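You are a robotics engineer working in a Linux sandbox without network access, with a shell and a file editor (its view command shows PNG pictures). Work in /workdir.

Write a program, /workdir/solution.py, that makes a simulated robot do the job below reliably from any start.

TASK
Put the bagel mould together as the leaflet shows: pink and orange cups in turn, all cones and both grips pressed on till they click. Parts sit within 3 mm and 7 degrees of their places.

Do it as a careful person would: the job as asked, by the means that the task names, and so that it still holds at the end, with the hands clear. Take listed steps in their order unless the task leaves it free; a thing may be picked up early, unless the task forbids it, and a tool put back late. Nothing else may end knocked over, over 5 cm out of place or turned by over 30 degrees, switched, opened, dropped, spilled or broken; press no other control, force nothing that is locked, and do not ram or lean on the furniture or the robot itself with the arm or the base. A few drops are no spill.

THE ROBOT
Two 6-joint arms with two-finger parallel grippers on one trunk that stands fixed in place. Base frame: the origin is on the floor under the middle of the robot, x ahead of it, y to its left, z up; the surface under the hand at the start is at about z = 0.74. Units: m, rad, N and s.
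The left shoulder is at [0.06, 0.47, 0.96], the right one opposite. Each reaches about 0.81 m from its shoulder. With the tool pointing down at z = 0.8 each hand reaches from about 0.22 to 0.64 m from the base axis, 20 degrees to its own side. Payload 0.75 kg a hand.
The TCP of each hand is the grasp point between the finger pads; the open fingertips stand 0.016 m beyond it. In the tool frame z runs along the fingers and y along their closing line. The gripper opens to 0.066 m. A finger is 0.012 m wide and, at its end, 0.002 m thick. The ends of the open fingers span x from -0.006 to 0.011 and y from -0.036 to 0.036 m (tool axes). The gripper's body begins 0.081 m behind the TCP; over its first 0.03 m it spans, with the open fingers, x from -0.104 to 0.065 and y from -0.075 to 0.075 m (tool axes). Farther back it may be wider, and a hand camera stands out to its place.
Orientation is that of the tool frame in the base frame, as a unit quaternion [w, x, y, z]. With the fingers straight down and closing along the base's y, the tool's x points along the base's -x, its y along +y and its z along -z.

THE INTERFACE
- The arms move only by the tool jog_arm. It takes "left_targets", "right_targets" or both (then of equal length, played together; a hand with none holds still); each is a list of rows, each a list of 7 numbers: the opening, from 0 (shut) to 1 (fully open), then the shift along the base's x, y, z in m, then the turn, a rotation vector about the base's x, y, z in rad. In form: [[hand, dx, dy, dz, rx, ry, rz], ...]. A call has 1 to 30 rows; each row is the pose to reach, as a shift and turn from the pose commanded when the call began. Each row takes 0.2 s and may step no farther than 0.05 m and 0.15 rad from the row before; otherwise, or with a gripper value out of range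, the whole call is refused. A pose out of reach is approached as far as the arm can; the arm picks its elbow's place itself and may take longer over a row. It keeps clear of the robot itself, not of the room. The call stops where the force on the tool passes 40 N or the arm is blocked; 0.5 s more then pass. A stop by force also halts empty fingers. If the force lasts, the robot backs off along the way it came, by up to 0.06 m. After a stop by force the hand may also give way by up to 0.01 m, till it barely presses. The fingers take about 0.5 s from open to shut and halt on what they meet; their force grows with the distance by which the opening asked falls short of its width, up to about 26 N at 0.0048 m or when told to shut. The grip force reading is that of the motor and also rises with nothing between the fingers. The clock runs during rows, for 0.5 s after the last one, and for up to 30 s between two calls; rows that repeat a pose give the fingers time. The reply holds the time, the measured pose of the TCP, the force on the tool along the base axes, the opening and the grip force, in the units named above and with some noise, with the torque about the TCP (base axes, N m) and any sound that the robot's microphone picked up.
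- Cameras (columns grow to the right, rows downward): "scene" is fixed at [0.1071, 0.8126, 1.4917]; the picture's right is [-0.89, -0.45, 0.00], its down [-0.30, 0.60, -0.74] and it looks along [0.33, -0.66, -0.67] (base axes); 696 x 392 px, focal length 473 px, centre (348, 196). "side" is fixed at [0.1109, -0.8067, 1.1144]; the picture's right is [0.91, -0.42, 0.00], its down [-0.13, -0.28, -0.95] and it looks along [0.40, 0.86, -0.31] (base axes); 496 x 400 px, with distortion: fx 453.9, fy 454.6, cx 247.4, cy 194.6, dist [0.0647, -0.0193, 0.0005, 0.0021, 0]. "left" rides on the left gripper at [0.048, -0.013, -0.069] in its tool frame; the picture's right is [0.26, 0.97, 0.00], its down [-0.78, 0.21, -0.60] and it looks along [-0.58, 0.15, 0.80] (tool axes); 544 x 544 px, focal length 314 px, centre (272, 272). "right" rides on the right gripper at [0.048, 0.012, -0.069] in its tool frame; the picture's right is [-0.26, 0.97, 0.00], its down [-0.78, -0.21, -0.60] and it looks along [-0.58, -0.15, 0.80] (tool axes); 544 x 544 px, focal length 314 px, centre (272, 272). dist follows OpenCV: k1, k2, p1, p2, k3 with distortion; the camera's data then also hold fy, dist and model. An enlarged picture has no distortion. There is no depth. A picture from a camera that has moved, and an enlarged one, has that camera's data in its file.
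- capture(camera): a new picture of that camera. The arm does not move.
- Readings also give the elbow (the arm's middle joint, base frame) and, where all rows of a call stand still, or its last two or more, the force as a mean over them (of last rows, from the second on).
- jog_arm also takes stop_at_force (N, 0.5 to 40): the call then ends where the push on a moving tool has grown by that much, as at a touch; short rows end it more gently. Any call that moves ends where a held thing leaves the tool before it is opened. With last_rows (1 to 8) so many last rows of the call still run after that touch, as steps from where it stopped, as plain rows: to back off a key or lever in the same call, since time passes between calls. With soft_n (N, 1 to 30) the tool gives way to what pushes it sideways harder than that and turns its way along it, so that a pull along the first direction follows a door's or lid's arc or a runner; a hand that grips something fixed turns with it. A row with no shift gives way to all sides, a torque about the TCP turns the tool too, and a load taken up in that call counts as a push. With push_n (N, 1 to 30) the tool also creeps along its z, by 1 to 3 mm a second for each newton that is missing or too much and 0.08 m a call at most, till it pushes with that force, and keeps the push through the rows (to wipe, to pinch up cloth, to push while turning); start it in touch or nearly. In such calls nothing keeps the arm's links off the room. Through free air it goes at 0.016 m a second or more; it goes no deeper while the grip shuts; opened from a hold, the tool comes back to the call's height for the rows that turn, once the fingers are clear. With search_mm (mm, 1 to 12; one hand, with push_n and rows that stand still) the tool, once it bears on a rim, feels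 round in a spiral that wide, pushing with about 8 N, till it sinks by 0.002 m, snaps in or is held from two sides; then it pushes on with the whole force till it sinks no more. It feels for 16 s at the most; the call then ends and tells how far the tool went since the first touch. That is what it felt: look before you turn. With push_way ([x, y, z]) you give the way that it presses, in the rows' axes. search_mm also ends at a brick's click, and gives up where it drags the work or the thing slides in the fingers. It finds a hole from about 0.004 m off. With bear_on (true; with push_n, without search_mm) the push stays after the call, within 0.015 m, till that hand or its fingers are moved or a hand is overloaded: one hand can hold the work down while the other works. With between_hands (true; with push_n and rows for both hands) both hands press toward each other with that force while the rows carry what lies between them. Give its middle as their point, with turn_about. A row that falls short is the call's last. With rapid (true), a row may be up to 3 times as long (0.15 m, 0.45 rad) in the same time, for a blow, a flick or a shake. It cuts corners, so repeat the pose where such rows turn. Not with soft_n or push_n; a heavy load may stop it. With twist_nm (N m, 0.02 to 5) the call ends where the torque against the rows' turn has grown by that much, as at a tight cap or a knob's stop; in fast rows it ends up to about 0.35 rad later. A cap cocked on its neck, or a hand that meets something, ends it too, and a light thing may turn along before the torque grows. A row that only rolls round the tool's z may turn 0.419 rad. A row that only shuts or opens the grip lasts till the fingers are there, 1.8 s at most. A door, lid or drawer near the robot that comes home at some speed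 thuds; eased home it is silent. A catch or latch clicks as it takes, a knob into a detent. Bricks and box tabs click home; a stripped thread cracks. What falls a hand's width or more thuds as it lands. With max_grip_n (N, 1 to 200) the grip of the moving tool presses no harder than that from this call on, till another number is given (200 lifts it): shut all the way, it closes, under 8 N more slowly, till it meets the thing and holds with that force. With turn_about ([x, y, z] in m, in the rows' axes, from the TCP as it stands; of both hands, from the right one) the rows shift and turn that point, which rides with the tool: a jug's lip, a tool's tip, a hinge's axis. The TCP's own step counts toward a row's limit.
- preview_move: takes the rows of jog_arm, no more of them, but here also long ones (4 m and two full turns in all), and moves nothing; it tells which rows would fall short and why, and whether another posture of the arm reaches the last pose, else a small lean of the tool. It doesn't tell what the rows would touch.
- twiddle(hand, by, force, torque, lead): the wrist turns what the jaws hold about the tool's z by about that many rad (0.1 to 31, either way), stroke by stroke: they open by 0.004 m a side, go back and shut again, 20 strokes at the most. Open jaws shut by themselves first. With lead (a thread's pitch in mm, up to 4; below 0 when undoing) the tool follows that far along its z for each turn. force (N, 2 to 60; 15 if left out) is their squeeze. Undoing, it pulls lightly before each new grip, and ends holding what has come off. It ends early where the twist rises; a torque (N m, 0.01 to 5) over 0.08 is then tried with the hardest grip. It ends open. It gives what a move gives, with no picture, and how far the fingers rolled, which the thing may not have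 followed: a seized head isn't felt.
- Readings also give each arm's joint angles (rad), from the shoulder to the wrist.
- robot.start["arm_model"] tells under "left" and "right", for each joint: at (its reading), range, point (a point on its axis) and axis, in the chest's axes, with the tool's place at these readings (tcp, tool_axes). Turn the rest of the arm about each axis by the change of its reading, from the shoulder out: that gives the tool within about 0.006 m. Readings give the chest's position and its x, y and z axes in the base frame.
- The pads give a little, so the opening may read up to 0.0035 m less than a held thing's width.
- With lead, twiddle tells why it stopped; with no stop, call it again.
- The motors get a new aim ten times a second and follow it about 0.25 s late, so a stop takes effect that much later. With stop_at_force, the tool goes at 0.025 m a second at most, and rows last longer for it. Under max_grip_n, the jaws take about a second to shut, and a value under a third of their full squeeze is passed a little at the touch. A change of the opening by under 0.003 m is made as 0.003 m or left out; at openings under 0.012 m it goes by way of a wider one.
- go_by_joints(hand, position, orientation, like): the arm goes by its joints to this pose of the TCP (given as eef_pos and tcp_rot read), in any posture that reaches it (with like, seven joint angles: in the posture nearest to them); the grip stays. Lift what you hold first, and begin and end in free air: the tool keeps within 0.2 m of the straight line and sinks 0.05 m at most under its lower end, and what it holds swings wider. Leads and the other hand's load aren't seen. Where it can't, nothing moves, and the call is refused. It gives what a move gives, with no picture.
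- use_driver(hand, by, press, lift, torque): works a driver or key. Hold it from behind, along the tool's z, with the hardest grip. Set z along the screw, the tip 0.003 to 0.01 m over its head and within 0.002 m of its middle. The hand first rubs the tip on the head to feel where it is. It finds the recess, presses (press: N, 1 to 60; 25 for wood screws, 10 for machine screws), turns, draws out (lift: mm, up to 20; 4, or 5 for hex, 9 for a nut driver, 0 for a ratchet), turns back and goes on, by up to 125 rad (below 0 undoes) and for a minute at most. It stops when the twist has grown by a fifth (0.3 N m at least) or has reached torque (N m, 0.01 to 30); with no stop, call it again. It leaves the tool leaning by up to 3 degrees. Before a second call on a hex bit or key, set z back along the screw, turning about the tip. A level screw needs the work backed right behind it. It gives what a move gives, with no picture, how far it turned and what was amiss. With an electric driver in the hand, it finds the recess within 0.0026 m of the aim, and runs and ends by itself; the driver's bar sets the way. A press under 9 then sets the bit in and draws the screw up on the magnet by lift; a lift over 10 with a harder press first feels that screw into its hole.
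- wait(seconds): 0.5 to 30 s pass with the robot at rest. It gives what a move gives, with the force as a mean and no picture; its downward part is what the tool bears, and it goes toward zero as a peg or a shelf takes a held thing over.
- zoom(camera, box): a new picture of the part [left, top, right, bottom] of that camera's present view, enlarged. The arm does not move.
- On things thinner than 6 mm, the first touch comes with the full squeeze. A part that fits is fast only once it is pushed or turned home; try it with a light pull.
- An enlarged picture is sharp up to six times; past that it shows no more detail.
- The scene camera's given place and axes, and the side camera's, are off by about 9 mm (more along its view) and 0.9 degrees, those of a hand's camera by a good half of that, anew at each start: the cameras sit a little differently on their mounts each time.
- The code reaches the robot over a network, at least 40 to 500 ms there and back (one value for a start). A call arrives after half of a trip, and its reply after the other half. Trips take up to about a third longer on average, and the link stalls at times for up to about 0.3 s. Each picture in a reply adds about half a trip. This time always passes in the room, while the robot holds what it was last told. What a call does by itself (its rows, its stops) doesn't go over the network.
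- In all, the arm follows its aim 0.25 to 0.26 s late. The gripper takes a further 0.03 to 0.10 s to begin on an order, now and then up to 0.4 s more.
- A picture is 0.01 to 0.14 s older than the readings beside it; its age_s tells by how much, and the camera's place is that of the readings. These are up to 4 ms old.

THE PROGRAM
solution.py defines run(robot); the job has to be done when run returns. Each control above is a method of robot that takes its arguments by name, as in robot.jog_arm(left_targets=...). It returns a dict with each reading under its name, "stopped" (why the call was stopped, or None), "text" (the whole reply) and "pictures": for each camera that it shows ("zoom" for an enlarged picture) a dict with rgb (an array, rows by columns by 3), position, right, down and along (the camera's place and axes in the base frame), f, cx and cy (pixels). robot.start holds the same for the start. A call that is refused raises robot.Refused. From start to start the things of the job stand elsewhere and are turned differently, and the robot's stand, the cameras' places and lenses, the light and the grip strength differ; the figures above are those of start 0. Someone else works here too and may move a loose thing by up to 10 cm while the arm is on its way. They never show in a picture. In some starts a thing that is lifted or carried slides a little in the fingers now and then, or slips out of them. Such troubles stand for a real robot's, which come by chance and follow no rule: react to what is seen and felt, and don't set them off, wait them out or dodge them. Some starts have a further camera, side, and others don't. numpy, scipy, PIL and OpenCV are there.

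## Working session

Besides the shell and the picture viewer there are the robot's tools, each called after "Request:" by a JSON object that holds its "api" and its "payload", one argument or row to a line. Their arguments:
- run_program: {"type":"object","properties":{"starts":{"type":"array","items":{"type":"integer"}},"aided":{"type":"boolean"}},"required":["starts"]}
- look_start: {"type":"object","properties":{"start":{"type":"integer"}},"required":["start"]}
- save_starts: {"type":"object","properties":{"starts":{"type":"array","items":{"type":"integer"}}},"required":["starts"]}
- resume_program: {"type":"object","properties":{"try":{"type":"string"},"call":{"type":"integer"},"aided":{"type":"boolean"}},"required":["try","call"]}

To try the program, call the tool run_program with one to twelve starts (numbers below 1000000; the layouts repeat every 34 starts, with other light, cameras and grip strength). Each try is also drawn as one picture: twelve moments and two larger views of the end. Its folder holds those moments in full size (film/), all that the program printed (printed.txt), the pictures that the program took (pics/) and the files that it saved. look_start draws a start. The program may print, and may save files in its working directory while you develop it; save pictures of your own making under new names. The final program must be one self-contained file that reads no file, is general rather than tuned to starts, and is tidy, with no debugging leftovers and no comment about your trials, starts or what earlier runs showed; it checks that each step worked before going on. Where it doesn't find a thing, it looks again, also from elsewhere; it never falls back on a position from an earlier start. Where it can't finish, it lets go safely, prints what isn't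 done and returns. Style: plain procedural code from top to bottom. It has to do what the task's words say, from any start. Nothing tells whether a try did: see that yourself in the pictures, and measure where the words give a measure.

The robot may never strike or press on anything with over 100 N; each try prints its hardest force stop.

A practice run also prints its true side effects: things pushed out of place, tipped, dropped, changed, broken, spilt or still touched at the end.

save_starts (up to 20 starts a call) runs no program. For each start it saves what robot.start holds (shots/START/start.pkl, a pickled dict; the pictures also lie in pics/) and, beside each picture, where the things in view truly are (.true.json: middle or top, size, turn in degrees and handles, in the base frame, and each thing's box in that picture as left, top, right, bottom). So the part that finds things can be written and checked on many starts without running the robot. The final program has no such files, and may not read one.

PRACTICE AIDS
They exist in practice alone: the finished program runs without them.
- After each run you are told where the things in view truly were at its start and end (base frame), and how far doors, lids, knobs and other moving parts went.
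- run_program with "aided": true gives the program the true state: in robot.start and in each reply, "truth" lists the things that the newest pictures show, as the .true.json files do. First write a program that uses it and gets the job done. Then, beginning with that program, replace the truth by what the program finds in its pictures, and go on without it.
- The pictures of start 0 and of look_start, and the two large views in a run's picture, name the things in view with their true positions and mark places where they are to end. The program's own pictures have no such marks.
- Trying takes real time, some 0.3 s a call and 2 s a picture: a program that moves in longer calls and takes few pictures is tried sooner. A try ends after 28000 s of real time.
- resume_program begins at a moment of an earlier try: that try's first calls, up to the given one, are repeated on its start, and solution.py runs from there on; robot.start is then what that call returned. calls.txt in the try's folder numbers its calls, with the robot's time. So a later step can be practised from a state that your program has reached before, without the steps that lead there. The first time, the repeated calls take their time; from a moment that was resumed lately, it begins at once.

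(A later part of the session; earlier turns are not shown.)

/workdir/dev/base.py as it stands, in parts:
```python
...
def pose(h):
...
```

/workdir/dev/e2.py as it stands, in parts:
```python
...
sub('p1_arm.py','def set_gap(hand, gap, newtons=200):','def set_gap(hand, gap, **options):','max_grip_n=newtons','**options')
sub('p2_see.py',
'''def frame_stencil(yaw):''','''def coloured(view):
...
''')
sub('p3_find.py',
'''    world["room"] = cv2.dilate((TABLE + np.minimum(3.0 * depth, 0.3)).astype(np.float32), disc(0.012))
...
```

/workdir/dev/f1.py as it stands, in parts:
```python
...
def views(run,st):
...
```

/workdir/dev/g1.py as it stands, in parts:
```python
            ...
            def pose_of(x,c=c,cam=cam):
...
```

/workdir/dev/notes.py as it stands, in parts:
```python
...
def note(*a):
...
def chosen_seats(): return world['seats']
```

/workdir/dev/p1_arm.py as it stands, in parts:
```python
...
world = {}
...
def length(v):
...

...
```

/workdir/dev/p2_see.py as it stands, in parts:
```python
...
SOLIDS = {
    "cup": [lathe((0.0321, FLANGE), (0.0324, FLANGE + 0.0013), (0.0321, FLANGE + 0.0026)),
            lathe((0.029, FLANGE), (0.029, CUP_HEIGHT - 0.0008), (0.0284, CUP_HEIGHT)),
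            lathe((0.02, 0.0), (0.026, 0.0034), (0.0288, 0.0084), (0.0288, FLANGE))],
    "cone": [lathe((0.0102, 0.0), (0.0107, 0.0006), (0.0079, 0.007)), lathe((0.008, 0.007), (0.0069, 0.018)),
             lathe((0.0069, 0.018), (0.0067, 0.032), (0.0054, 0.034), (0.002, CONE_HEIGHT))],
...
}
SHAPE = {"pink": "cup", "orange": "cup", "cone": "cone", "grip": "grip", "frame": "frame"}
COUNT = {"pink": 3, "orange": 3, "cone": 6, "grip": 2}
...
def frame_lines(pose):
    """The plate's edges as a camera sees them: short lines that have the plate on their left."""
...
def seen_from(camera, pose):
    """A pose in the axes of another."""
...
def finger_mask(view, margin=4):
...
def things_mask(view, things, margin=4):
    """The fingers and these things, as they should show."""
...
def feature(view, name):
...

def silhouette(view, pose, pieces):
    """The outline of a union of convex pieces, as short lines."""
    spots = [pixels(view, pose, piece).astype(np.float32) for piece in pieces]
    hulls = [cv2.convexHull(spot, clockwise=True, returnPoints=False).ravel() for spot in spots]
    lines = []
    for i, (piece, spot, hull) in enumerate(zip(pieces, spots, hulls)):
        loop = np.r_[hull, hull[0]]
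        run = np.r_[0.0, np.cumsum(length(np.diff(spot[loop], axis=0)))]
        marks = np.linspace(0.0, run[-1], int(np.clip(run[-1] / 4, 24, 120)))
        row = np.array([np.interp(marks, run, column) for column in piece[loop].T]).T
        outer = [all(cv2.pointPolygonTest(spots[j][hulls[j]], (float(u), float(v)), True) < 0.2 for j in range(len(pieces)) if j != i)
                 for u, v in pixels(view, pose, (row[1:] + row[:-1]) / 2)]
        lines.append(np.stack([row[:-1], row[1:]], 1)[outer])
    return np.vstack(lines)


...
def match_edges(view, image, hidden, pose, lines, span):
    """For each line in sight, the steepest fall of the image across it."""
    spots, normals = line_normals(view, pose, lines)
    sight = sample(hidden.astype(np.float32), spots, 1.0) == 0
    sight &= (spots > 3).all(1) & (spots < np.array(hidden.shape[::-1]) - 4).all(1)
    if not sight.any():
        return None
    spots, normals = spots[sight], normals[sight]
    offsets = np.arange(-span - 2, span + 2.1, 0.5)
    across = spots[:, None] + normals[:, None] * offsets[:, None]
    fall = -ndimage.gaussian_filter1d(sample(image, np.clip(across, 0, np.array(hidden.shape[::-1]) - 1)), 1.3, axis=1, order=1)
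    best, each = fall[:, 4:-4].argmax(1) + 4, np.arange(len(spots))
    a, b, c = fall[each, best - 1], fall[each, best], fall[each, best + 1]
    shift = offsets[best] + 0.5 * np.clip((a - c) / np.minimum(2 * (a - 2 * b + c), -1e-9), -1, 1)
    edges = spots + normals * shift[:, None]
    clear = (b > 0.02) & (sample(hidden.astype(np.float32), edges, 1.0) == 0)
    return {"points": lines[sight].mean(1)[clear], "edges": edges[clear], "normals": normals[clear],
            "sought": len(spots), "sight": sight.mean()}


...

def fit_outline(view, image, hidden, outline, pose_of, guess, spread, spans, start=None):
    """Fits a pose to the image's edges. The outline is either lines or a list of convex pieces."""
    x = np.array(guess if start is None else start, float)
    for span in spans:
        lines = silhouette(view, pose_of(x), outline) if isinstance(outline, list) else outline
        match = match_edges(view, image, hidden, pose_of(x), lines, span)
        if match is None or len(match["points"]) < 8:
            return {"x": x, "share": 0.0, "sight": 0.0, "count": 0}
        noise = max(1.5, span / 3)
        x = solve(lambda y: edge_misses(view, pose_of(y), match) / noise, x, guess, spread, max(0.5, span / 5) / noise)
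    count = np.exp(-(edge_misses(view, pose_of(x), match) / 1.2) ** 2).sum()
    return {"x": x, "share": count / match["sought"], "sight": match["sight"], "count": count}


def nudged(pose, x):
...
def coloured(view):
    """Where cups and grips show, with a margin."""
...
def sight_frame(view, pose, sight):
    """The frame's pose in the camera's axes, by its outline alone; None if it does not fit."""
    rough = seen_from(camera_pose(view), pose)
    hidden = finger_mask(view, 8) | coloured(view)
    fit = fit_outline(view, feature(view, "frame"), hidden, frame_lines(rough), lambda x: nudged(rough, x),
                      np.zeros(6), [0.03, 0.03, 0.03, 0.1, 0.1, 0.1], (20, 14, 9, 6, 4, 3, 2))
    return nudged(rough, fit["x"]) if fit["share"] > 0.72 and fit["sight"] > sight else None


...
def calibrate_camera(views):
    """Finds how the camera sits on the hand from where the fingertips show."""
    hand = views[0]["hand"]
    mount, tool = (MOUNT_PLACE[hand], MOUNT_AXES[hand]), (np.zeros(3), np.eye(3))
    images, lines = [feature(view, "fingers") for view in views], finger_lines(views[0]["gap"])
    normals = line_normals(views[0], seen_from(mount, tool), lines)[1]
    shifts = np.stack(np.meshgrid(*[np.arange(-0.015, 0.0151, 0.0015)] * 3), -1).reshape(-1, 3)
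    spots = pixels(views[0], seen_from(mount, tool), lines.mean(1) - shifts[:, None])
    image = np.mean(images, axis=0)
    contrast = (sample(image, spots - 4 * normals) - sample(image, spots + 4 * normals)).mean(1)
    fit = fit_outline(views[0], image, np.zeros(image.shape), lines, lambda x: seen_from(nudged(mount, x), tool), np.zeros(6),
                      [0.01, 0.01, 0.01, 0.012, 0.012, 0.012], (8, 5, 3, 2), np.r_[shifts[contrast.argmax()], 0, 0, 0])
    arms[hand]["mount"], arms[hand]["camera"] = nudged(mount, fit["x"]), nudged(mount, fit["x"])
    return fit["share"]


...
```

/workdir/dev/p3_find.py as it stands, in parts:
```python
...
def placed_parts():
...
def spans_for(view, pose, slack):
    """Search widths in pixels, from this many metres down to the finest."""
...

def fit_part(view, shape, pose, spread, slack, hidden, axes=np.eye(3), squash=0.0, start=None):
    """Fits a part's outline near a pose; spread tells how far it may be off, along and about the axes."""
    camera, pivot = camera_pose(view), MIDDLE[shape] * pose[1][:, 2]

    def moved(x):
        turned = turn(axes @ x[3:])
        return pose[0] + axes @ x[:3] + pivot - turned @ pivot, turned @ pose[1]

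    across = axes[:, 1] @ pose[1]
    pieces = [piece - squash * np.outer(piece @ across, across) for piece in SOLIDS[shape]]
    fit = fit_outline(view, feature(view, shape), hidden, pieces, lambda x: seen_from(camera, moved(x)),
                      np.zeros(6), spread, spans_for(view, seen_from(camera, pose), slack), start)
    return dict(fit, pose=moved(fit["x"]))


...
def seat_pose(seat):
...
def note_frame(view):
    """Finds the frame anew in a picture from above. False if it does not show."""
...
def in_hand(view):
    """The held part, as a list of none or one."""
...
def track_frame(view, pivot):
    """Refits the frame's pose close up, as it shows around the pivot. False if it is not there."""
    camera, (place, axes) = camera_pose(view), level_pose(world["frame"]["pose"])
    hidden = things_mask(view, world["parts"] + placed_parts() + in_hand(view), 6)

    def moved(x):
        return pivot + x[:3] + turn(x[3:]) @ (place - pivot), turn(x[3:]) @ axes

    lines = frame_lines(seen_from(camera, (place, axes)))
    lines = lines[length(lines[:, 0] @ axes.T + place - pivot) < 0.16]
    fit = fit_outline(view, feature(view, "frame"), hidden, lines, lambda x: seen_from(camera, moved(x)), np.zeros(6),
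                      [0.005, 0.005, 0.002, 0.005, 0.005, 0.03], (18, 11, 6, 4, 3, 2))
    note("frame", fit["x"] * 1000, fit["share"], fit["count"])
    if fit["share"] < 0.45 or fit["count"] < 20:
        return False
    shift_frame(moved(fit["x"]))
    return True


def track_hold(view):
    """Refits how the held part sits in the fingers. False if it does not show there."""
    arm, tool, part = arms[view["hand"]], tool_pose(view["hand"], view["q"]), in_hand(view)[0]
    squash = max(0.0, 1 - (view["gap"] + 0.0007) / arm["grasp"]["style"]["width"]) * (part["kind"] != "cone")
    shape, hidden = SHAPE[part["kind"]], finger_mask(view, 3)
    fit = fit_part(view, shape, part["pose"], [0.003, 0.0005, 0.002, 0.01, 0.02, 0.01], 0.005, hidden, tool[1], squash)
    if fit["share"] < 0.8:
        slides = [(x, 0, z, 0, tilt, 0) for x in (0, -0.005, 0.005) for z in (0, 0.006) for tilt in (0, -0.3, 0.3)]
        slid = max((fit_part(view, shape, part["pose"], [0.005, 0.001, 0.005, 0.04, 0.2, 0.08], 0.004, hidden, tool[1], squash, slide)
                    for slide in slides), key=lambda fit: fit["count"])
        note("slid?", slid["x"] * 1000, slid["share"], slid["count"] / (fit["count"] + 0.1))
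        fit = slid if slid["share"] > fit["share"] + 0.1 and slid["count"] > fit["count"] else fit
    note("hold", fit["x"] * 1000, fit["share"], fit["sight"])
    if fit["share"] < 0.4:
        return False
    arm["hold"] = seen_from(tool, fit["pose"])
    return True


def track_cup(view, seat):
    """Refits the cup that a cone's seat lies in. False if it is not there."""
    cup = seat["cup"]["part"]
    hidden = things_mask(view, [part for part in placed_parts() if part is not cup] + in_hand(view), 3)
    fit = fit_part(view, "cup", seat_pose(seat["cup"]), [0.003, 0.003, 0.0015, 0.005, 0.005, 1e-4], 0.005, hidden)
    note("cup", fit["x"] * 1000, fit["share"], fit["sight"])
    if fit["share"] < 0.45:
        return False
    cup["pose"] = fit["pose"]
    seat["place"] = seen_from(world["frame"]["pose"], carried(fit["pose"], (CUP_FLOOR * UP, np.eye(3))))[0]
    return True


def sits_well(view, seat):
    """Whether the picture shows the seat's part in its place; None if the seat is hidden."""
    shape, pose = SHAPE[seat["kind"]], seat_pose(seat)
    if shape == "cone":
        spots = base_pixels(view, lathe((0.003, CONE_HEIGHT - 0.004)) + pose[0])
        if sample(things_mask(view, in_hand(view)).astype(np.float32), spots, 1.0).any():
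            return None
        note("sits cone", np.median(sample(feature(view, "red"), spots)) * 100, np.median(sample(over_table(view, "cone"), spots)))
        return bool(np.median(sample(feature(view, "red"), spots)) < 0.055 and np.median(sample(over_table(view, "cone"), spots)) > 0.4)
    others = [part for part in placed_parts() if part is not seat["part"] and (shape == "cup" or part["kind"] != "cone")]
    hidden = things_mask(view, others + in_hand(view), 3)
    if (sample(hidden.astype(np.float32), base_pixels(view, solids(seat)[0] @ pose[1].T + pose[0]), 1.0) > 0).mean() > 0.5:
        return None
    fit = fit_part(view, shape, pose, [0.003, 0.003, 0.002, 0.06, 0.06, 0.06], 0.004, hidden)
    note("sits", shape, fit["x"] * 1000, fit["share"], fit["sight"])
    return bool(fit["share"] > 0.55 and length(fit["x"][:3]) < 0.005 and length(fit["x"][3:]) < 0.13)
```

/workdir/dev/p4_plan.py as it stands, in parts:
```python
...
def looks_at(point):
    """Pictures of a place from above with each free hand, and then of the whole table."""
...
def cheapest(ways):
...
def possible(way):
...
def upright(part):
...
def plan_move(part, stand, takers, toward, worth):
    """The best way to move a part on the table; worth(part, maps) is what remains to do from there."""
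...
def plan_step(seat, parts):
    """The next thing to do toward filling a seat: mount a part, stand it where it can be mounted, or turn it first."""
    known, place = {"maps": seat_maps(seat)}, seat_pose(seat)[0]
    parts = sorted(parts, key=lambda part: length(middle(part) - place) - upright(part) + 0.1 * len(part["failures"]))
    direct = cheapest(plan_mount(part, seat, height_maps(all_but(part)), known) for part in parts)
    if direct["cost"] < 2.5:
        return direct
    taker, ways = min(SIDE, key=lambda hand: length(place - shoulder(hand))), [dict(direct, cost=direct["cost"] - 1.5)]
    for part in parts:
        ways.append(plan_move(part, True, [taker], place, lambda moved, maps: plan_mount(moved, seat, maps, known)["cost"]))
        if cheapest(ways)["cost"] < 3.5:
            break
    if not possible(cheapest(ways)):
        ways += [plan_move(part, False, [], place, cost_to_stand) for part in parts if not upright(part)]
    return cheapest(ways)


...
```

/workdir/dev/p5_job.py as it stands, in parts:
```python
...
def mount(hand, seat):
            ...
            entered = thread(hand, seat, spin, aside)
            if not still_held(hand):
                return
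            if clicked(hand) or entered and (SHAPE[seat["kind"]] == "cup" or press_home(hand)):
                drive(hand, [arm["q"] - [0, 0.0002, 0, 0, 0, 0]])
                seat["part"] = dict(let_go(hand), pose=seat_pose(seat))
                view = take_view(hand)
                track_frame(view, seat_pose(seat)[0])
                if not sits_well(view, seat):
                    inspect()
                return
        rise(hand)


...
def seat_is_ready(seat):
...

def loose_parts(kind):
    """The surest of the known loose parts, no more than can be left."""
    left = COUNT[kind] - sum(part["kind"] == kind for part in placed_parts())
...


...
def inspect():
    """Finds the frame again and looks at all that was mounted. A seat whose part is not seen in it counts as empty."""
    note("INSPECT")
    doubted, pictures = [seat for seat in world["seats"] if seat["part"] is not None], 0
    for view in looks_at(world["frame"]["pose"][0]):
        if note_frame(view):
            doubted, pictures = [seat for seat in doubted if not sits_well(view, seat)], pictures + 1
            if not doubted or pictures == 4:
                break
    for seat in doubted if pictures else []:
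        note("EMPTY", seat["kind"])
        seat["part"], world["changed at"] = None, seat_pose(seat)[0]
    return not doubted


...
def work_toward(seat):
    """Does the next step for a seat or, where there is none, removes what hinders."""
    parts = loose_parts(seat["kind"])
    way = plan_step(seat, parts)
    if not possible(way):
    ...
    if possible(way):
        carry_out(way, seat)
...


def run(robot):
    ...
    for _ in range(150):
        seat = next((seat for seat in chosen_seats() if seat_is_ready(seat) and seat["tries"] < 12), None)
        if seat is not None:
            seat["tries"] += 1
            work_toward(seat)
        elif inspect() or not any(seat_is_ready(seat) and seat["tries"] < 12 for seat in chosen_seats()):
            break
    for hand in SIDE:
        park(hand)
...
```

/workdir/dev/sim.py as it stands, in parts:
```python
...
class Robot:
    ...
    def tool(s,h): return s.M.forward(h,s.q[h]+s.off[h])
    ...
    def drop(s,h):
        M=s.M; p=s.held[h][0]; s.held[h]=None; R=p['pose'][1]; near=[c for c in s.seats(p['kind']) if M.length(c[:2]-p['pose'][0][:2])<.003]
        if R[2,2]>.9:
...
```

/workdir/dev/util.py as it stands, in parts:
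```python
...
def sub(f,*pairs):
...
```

View /workdir/v/a.jpg

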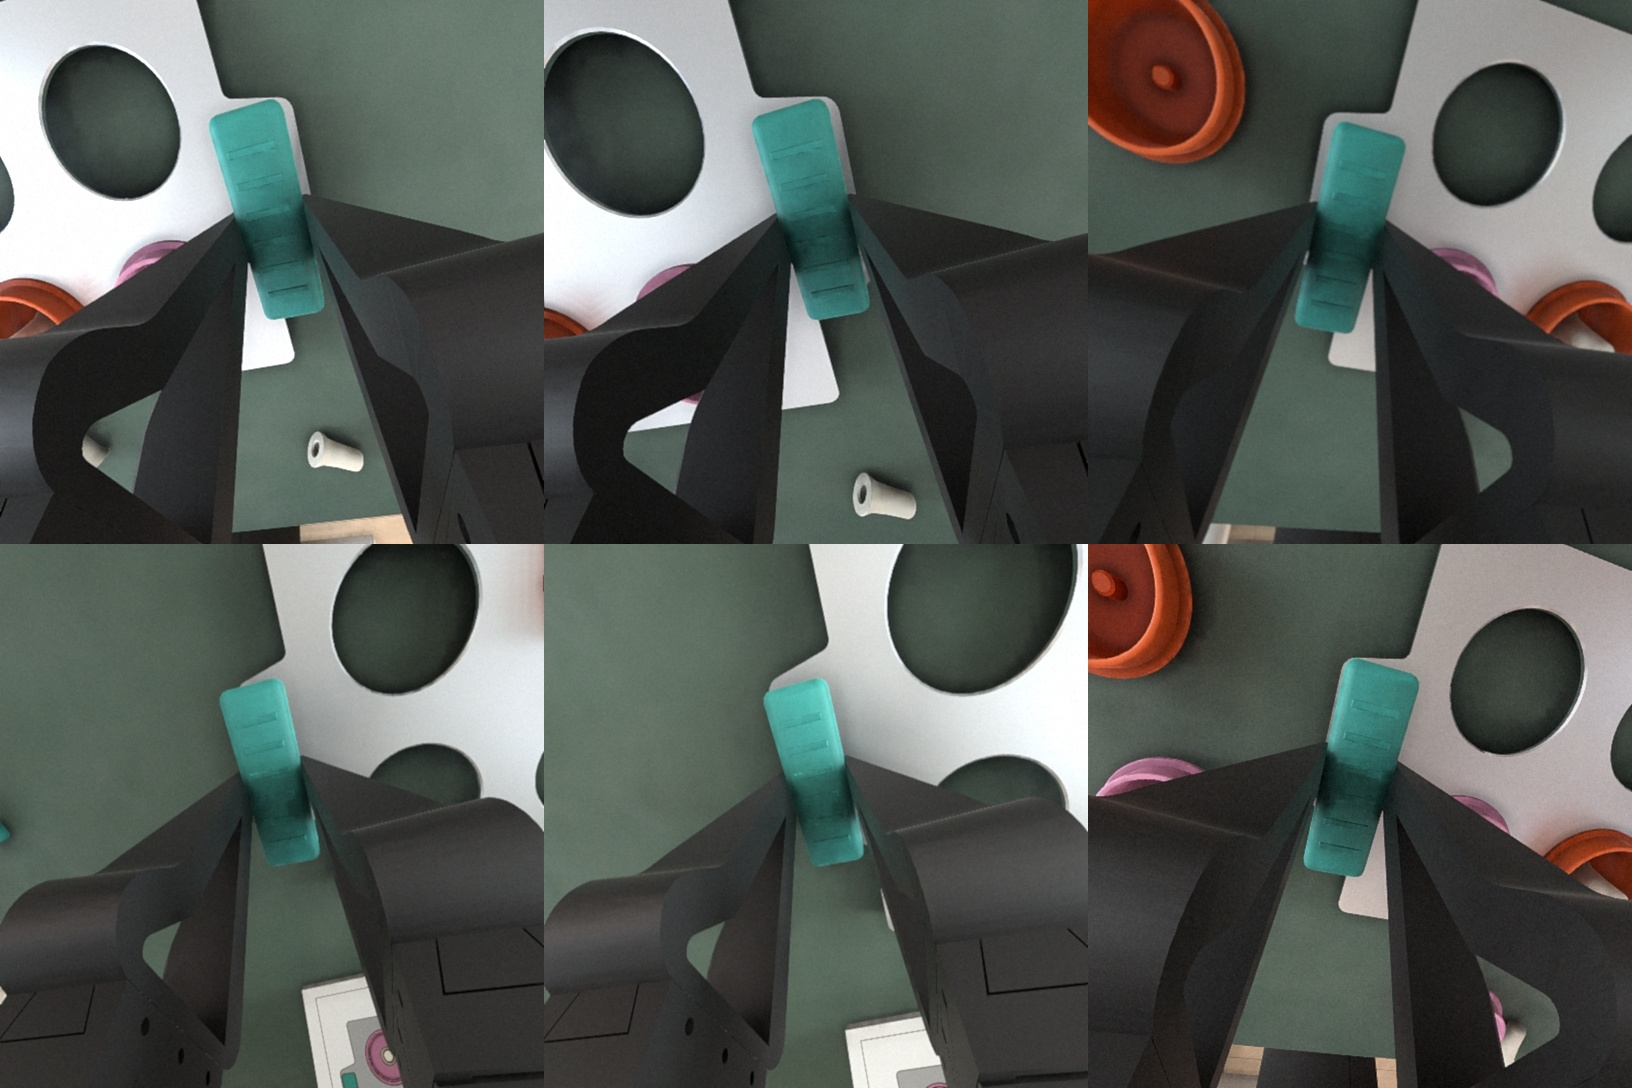

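```bash
cd /workdir/dev; cat > e3.py <<'EOF'
from util import sub
sub('p2_see.py',
'''def silhouette(view, pose, pieces):
    """The outline of a union of convex pieces, as short lines."""''','''def silhouette(view, pose, pieces, most=120):
    """The outline of a union of convex pieces, as short lines."""''',
'24, 120)))','24, most)))',
'''    if not sight.any():
        return None
    spots, normals = spots[sight], normals[sight]
''','''    if not sight.any():
        return {"points": np.zeros((0, 3)), "edges": np.zeros((0, 2)), "normals": np.zeros((0, 2)), "sight": sight}
    spots, normals = spots[sight], normals[sight]
''',
'''    return {"points": lines[sight].mean(1)[clear], "edges": edges[clear], "normals": normals[clear],
            "sought": len(spots), "sight": sight.mean()}
''','''    return {"points": lines[sight].mean(1)[clear], "edges": edges[clear], "normals": normals[clear], "sight": sight}
''',
'''def fit_outline(view, image, hidden, outline, pose_of, guess, spread, spans, start=None):
    """Fits a pose to the image's edges. The outline is either lines or a list of convex pieces."""
    x = np.array(guess if start is None else start, float)
    for span in spans:
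        lines = silhouette(view, pose_of(x), outline) if isinstance(outline, list) else outline
        match = match_edges(view, image, hidden, pose_of(x), lines, span)
        if match is None or len(match["points"]) < 8:
''','''def fit_outline(view, layers, pose_of, spread, spans, start=None):
    """Fits a pose to edges. Each layer is an image, what is hidden in it, and the lines that should show at a pose."""
    guess = np.zeros(6)
    x = np.array(guess if start is None else start, float)
    for span in spans:
        matches = [match_edges(view, image, hidden, pose_of(x), lines_at(pose_of(x)), span) for image, hidden, lines_at in layers]
        match = {key: np.concatenate([each[key] for each in matches]) for key in matches[0]}
        if len(match["points"]) < 8:
''',
'''count / match["sought"], "sight": match["sight"], "count"''','''count / match["sight"].sum(), "sight": match["sight"].mean(), "count"''',
'''    hidden = finger_mask(view, 8) | coloured(view)
    fit = fit_outline(view, feature(view, "frame"), hidden, frame_lines(rough), lambda x: nudged(rough, x),
                      np.zeros(6), [0.03, 0.03, 0.03, 0.1, 0.1, 0.1], (20, 14, 9, 6, 4, 3, 2))
''','''    lines = frame_lines(rough)
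    fit = fit_outline(view, [(feature(view, "frame"), finger_mask(view, 8) | coloured(view), lambda _: lines)], lambda x: nudged(rough, x),
                      [0.03, 0.03, 0.03, 0.1, 0.1, 0.1], (20, 14, 9, 6, 4, 3, 2))
''',
'''    fit = fit_outline(views[0], image, np.zeros(image.shape), lines, lambda x: seen_from(nudged(mount, x), tool), np.zeros(6),
''','''    fit = fit_outline(views[0], [(image, np.zeros(image.shape), lambda _: lines)], lambda x: seen_from(nudged(mount, x), tool),
''')
sub('p3_find.py',
'''axes=np.eye(3), squash=0.0, start=None):
    """Fits a part's outline near a pose; spread tells how far it may be off, along and about the axes."""
''','''axes=np.eye(3), pieces=None, start=None):
    """Fits a part's outline near a pose; spread tells how far it may be off, along and about the axes."""
''',
'''    across = axes[:, 1] @ pose[1]
    pieces = [piece - squash * np.outer(piece @ across, across) for piece in SOLIDS[shape]]
    fit = fit_outline(view, feature(view, shape), hidden, pieces, lambda x: seen_from(camera, moved(x)),
                      np.zeros(6), spread, spans_for(view, seen_from(camera, pose), slack), start)
''','''    layer = feature(view, shape), hidden, lambda seen: silhouette(view, seen, pieces or SOLIDS[shape])
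    fit = fit_outline(view, [layer], lambda x: seen_from(camera, moved(x)), spread, spans_for(view, seen_from(camera, pose), slack), start)
''',
'''    hidden = things_mask(view, world["parts"] + placed_parts() + in_hand(view), 6)

''','''
''',
'''    fit = fit_outline(view, feature(view, "frame"), hidden, lines, lambda x: seen_from(camera, moved(x)), np.zeros(6),
                      [0.005, 0.005, 0.002, 0.005, 0.005, 0.03], (18, 11, 6, 4, 3, 2))
''','''    layers = [(feature(view, "frame"), things_mask(view, world["parts"] + placed_parts() + in_hand(view), 6), lambda _: lines)]
    cups = [seat["part"] for seat in world["seats"] if seat["part"] is not None and SHAPE[seat["kind"]] == "cup"]
    near = [piece + seat["place"] for seat in world["seats"] for piece in CUP_TOP
            if any(seat["part"] is cup for cup in cups) and length(seat_pose(seat)[0] - pivot) < 0.14]
    if near:
        others = [part for part in world["parts"] + placed_parts() + in_hand(view) if not any(part is cup for cup in cups)]
        rims = silhouette(view, seen_from(camera, (place, axes)), near, 36)
        layers.append((feature(view, "cup"), things_mask(view, others, 6), lambda _: rims))
    fit = fit_outline(view, layers, lambda x: seen_from(camera, moved(x)), [0.005, 0.005, 0.002, 0.005, 0.005, 0.03], (18, 11, 6, 4, 3, 2))
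''',
'''    shape, hidden = SHAPE[part["kind"]], finger_mask(view, 3)
''','''    shape, hidden, across = SHAPE[part["kind"]], finger_mask(view, 3), arm["hold"][1][1]
    pieces = [piece - squash * np.outer(piece @ across, across) for piece in SOLIDS[shape]]
''',
'0.005, hidden, tool[1], squash)','0.005, hidden, tool[1], pieces)','0.004, hidden, tool[1], squash, slide)','0.004, hidden, tool[1], pieces, slide)',
'''[0.003, 0.003, 0.0015, 0.005, 0.005, 1e-4], 0.005, hidden)''','''[0.003, 0.003, 0.0015, 0.005, 0.005, 1e-4], 0.005, hidden, pieces=CUP_TOP)''',
'''0.06, 0.06, 0.06], 0.004, hidden)''','''0.06, 0.06, 0.06], 0.004, hidden, pieces=CUP_TOP if shape == "cup" else None)''')
sub('p2_see.py','''SHAPE = {"pink"''','''CUP_TOP = SOLIDS["cup"][:2]
SHAPE = {"pink"''')
sub('p4_plan.py','''    if not possible(cheapest(ways)):
        ways += [plan_move(part, False, [], place, cost_to_stand) for part in parts if not upright(part)]
''','''    if cheapest(ways)["cost"] > 4.5:
        turnings = [plan_move(part, False, [], place, cost_to_stand) for part in parts if not upright(part)]
        ways += [dict(way, cost=way["cost"] + 3.0) for way in turnings]
''')
sub('p5_job.py','''    doubted, pictures = [seat for seat in world["seats"] if seat["part"] is not None], 0
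    for view in looks_at(world["frame"]["pose"][0]):
        if note_frame(view):
            doubted, pictures = [seat for seat in doubted if not sits_well(view, seat)], pictures + 1
            if not doubted or pictures == 4:
                break
    for seat in doubted if pictures else []:
        note("EMPTY", seat["kind"])
        seat["part"], world["changed at"] = None, seat_pose(seat)[0]
    return not doubted
''','''    doubted = [(seat, []) for seat in world["seats"] if seat["part"] is not None]
    for view in looks_at(world["frame"]["pose"][0]):
        if note_frame(view):
            doubted = [(seat, verdicts + [sits_well(view, seat)]) for seat, verdicts in doubted]
            doubted = [(seat, verdicts) for seat, verdicts in doubted if True not in verdicts]
            if all(verdicts.count(False) >= 3 for _, verdicts in doubted):
                break
    for seat, verdicts in doubted:
        if verdicts.count(False) >= 2:
            note("EMPTY", seat["kind"])
            seat["part"], world["changed at"] = None, seat_pose(seat)[0]
''',
'''Finds the frame again and looks at all that was mounted. A seat whose part is not seen in it counts as empty.''','''Finds the frame again and looks at all that was mounted. A seat that never shows its part counts as empty.''',
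'''                if not sits_well(view, seat):
''','''                if sits_well(view, seat) is False:
''',
'''        seat = next((seat for seat in chosen_seats() if seat_is_ready(seat) and seat["tries"] < 12), None)
        if seat is not None:
            seat["tries"] += 1
            work_toward(seat)
        elif inspect() or not any(seat_is_ready(seat) and seat["tries"] < 12 for seat in chosen_seats()):
            break
''','''        if not open_seats():
            inspect()
        if not open_seats():
            break
        work_toward(open_seats()[0])
''',
'''    parts = loose_parts(seat["kind"])
''','''    seat["tries"] += 1
    parts = loose_parts(seat["kind"])
''',
'''def loose_parts(kind):''','''def open_seats():
    return [seat for seat in chosen_seats() if seat_is_ready(seat) and seat["tries"] < 12]


def loose_parts(kind):''')
sub('sim.py',"-p['pose'][0][:2])<.003]","-p['pose'][0][:2])<(.02 if p.get('fast') else .003)]")
EOF
python3 e3.py; cat p1_arm.py p2_see.py p3_find.py p4_plan.py p5_job.py notes.py > ../solution.py; (timeout 550 python3 sim.py 28 > /tmp/o1.txt 2>&1 &  timeout 550 python3 sim.py 10 > /tmp/o2.txt 2>&1; wait); cat /tmp/o1.txt /tmp/o2.txt; for i in 28 10; do grep '[A-Z][A-Z]' /tmp/mock/$i/notes.txt | grep -v 'mount' | cut -c6-130; done; awk '/PLAN grip/{g=1} g&&/frame/{printf "%s/%s ", $(NF-1), $NF} /PLAN grip/{printf "| "}' /tmp/mock/{28,10}/notes.txt | cut -c1-300
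```

```text
The mould is complete.
28 calls 656 sim 1043 in 14 fast 8 of 14
The mould is complete.
10 calls 688 sim 1129 in 14 fast 8 of 14
PLAN cone right [563.5 -173.3] (0.0135, 0.25, 0.0) 0.54 lay [500.0 -340.0]
PLAN cone right [644.0 -145.8] (0.0135, -0.85, -0.44) 5.41 lay [440.0 -220.0]
DRAG right [-30.0 -30.0 0.0 0.0 0.0 -453.8] 0.25 0.48
INSPECT
PLAN pink left [501.7 343.0] (0.058, 0.25, 0.0) 0.63 stand [360.0 120.0]
PLAN orange left [619.8 199.6] (0.058, 0.45, 0.0) 0.52 stand [360.0 120.0]
PLAN cone right [439.5 -219.7] (0.0135, 0.6, 0.0) 1.47 stand [580.0 -340.0]
PLAN cone right [364.9 -229.9] (0.0135, 0.7, 0.0) 1.35 stand [560.0 -240.0]
PLAN cone right [338.3 -304.6] (0.0135, 0.6, 0.0) 1.39 stand [560.0 -240.0]
INSPECT
PLAN cone right [501.5 -339.3] (0.0135, 0.7, 0.0) 1.33 stand [440.0 -220.0]
PLAN cone right [382.6 -364.5] (0.0135, 0.7, 0.0) 1.07 stand [540.0 -360.0]
PLAN cone right [564.8 -421.3] (0.0135, 0.25, 0.0) 3.52 lay [480.0 -220.0]
PLAN cone right [480.6 -220.2] (0.0135, 0.7, 0.0) 1.10 stand [340.0 -120.0]
INSPECT
PLAN cone right [439.5 -181.3] (0.0135, 0.7, 0.0) 1.05 stand [380.0 -40.0]
PLAN cone right [446.5 -106.9] (0.0135, 0.6, -0.22) 4.61 stand [380.0 -120.0]
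PLAN orange left [411.6 29.6] (0.058, 0.25, 0.0) 0.14 stand [480.0 380.0]
DRAG right [-45.0 0.0 0.0 0.0 0.0 0.0] -0.55 0.40
INSPECT
PLAN pink left [369.7 189.6] (0.058, 0.25, 0.0) 0.45 stand [360.0 40.0]
PLAN pink left [598.9 409.5] (0.058, 0.25, 0.0) 0.18 stand [400.0 20.0]
PLAN orange left [510.7 188.9] (0.058, 0.25, 0.0) 0.26 stand [400.0 20.0]
PLAN cone right [429.5 -299.6] (0.0135, 0.7, 0.0) 1.31 stand [380.0 -20.0]
PLAN cone right [341.1 -79.9] (0.0135, -0.78, 0.0) 2.38 stand [400.0 60.0]
PLAN cone right [553.5 -414.5] (0.0135, 0.25, 0.0) 3.29 lay [440.0 -240.0]
PLAN cone right [439.9 -239.0] (0.0135, 0.7, 0.0) 1.04 stand [520.0 -280.0]
INSPECT
PLAN cone right [704.1 -393.2] (0.035, -0.5, 0.0) 5.83 lay [360.0 -20.0]
PLAN cone left [360.4 -20.9] (0.0135, 0.7, 0.0) 1.10 stand [400.0 -40.0]
PLAN grip right [638.6 -504.1] (0.02, 0.45, 0.0) 1.62 stand [380.0 60.0]
INSPECT
| 0.90/57.54 0.83/36.50 0.90/49.74 | 0.96/64.23 0.84/38.66 0.96/76.10 0.63/114.79 0.75/144.43 0.71/97.55 0.77/187.92 0.85/97.27 0.86/78.69 0.90/141.45 0.81/65.77 0.80/64.38 0.86/111.64 0.93/136.92 0.95/95.32 0.91/194.22 0.86/125.74 0.93/100.87 0.87/160.76 0.94/165.72 0.91/99.54 0.92/204.27 0.94/133.
```

```bash
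cd /workdir/dev; ./build.sh 4000 p1_arm.py p2_see.py p3_find.py p4_plan.py p5_job.py notes.py
```

```text
(no output)
```

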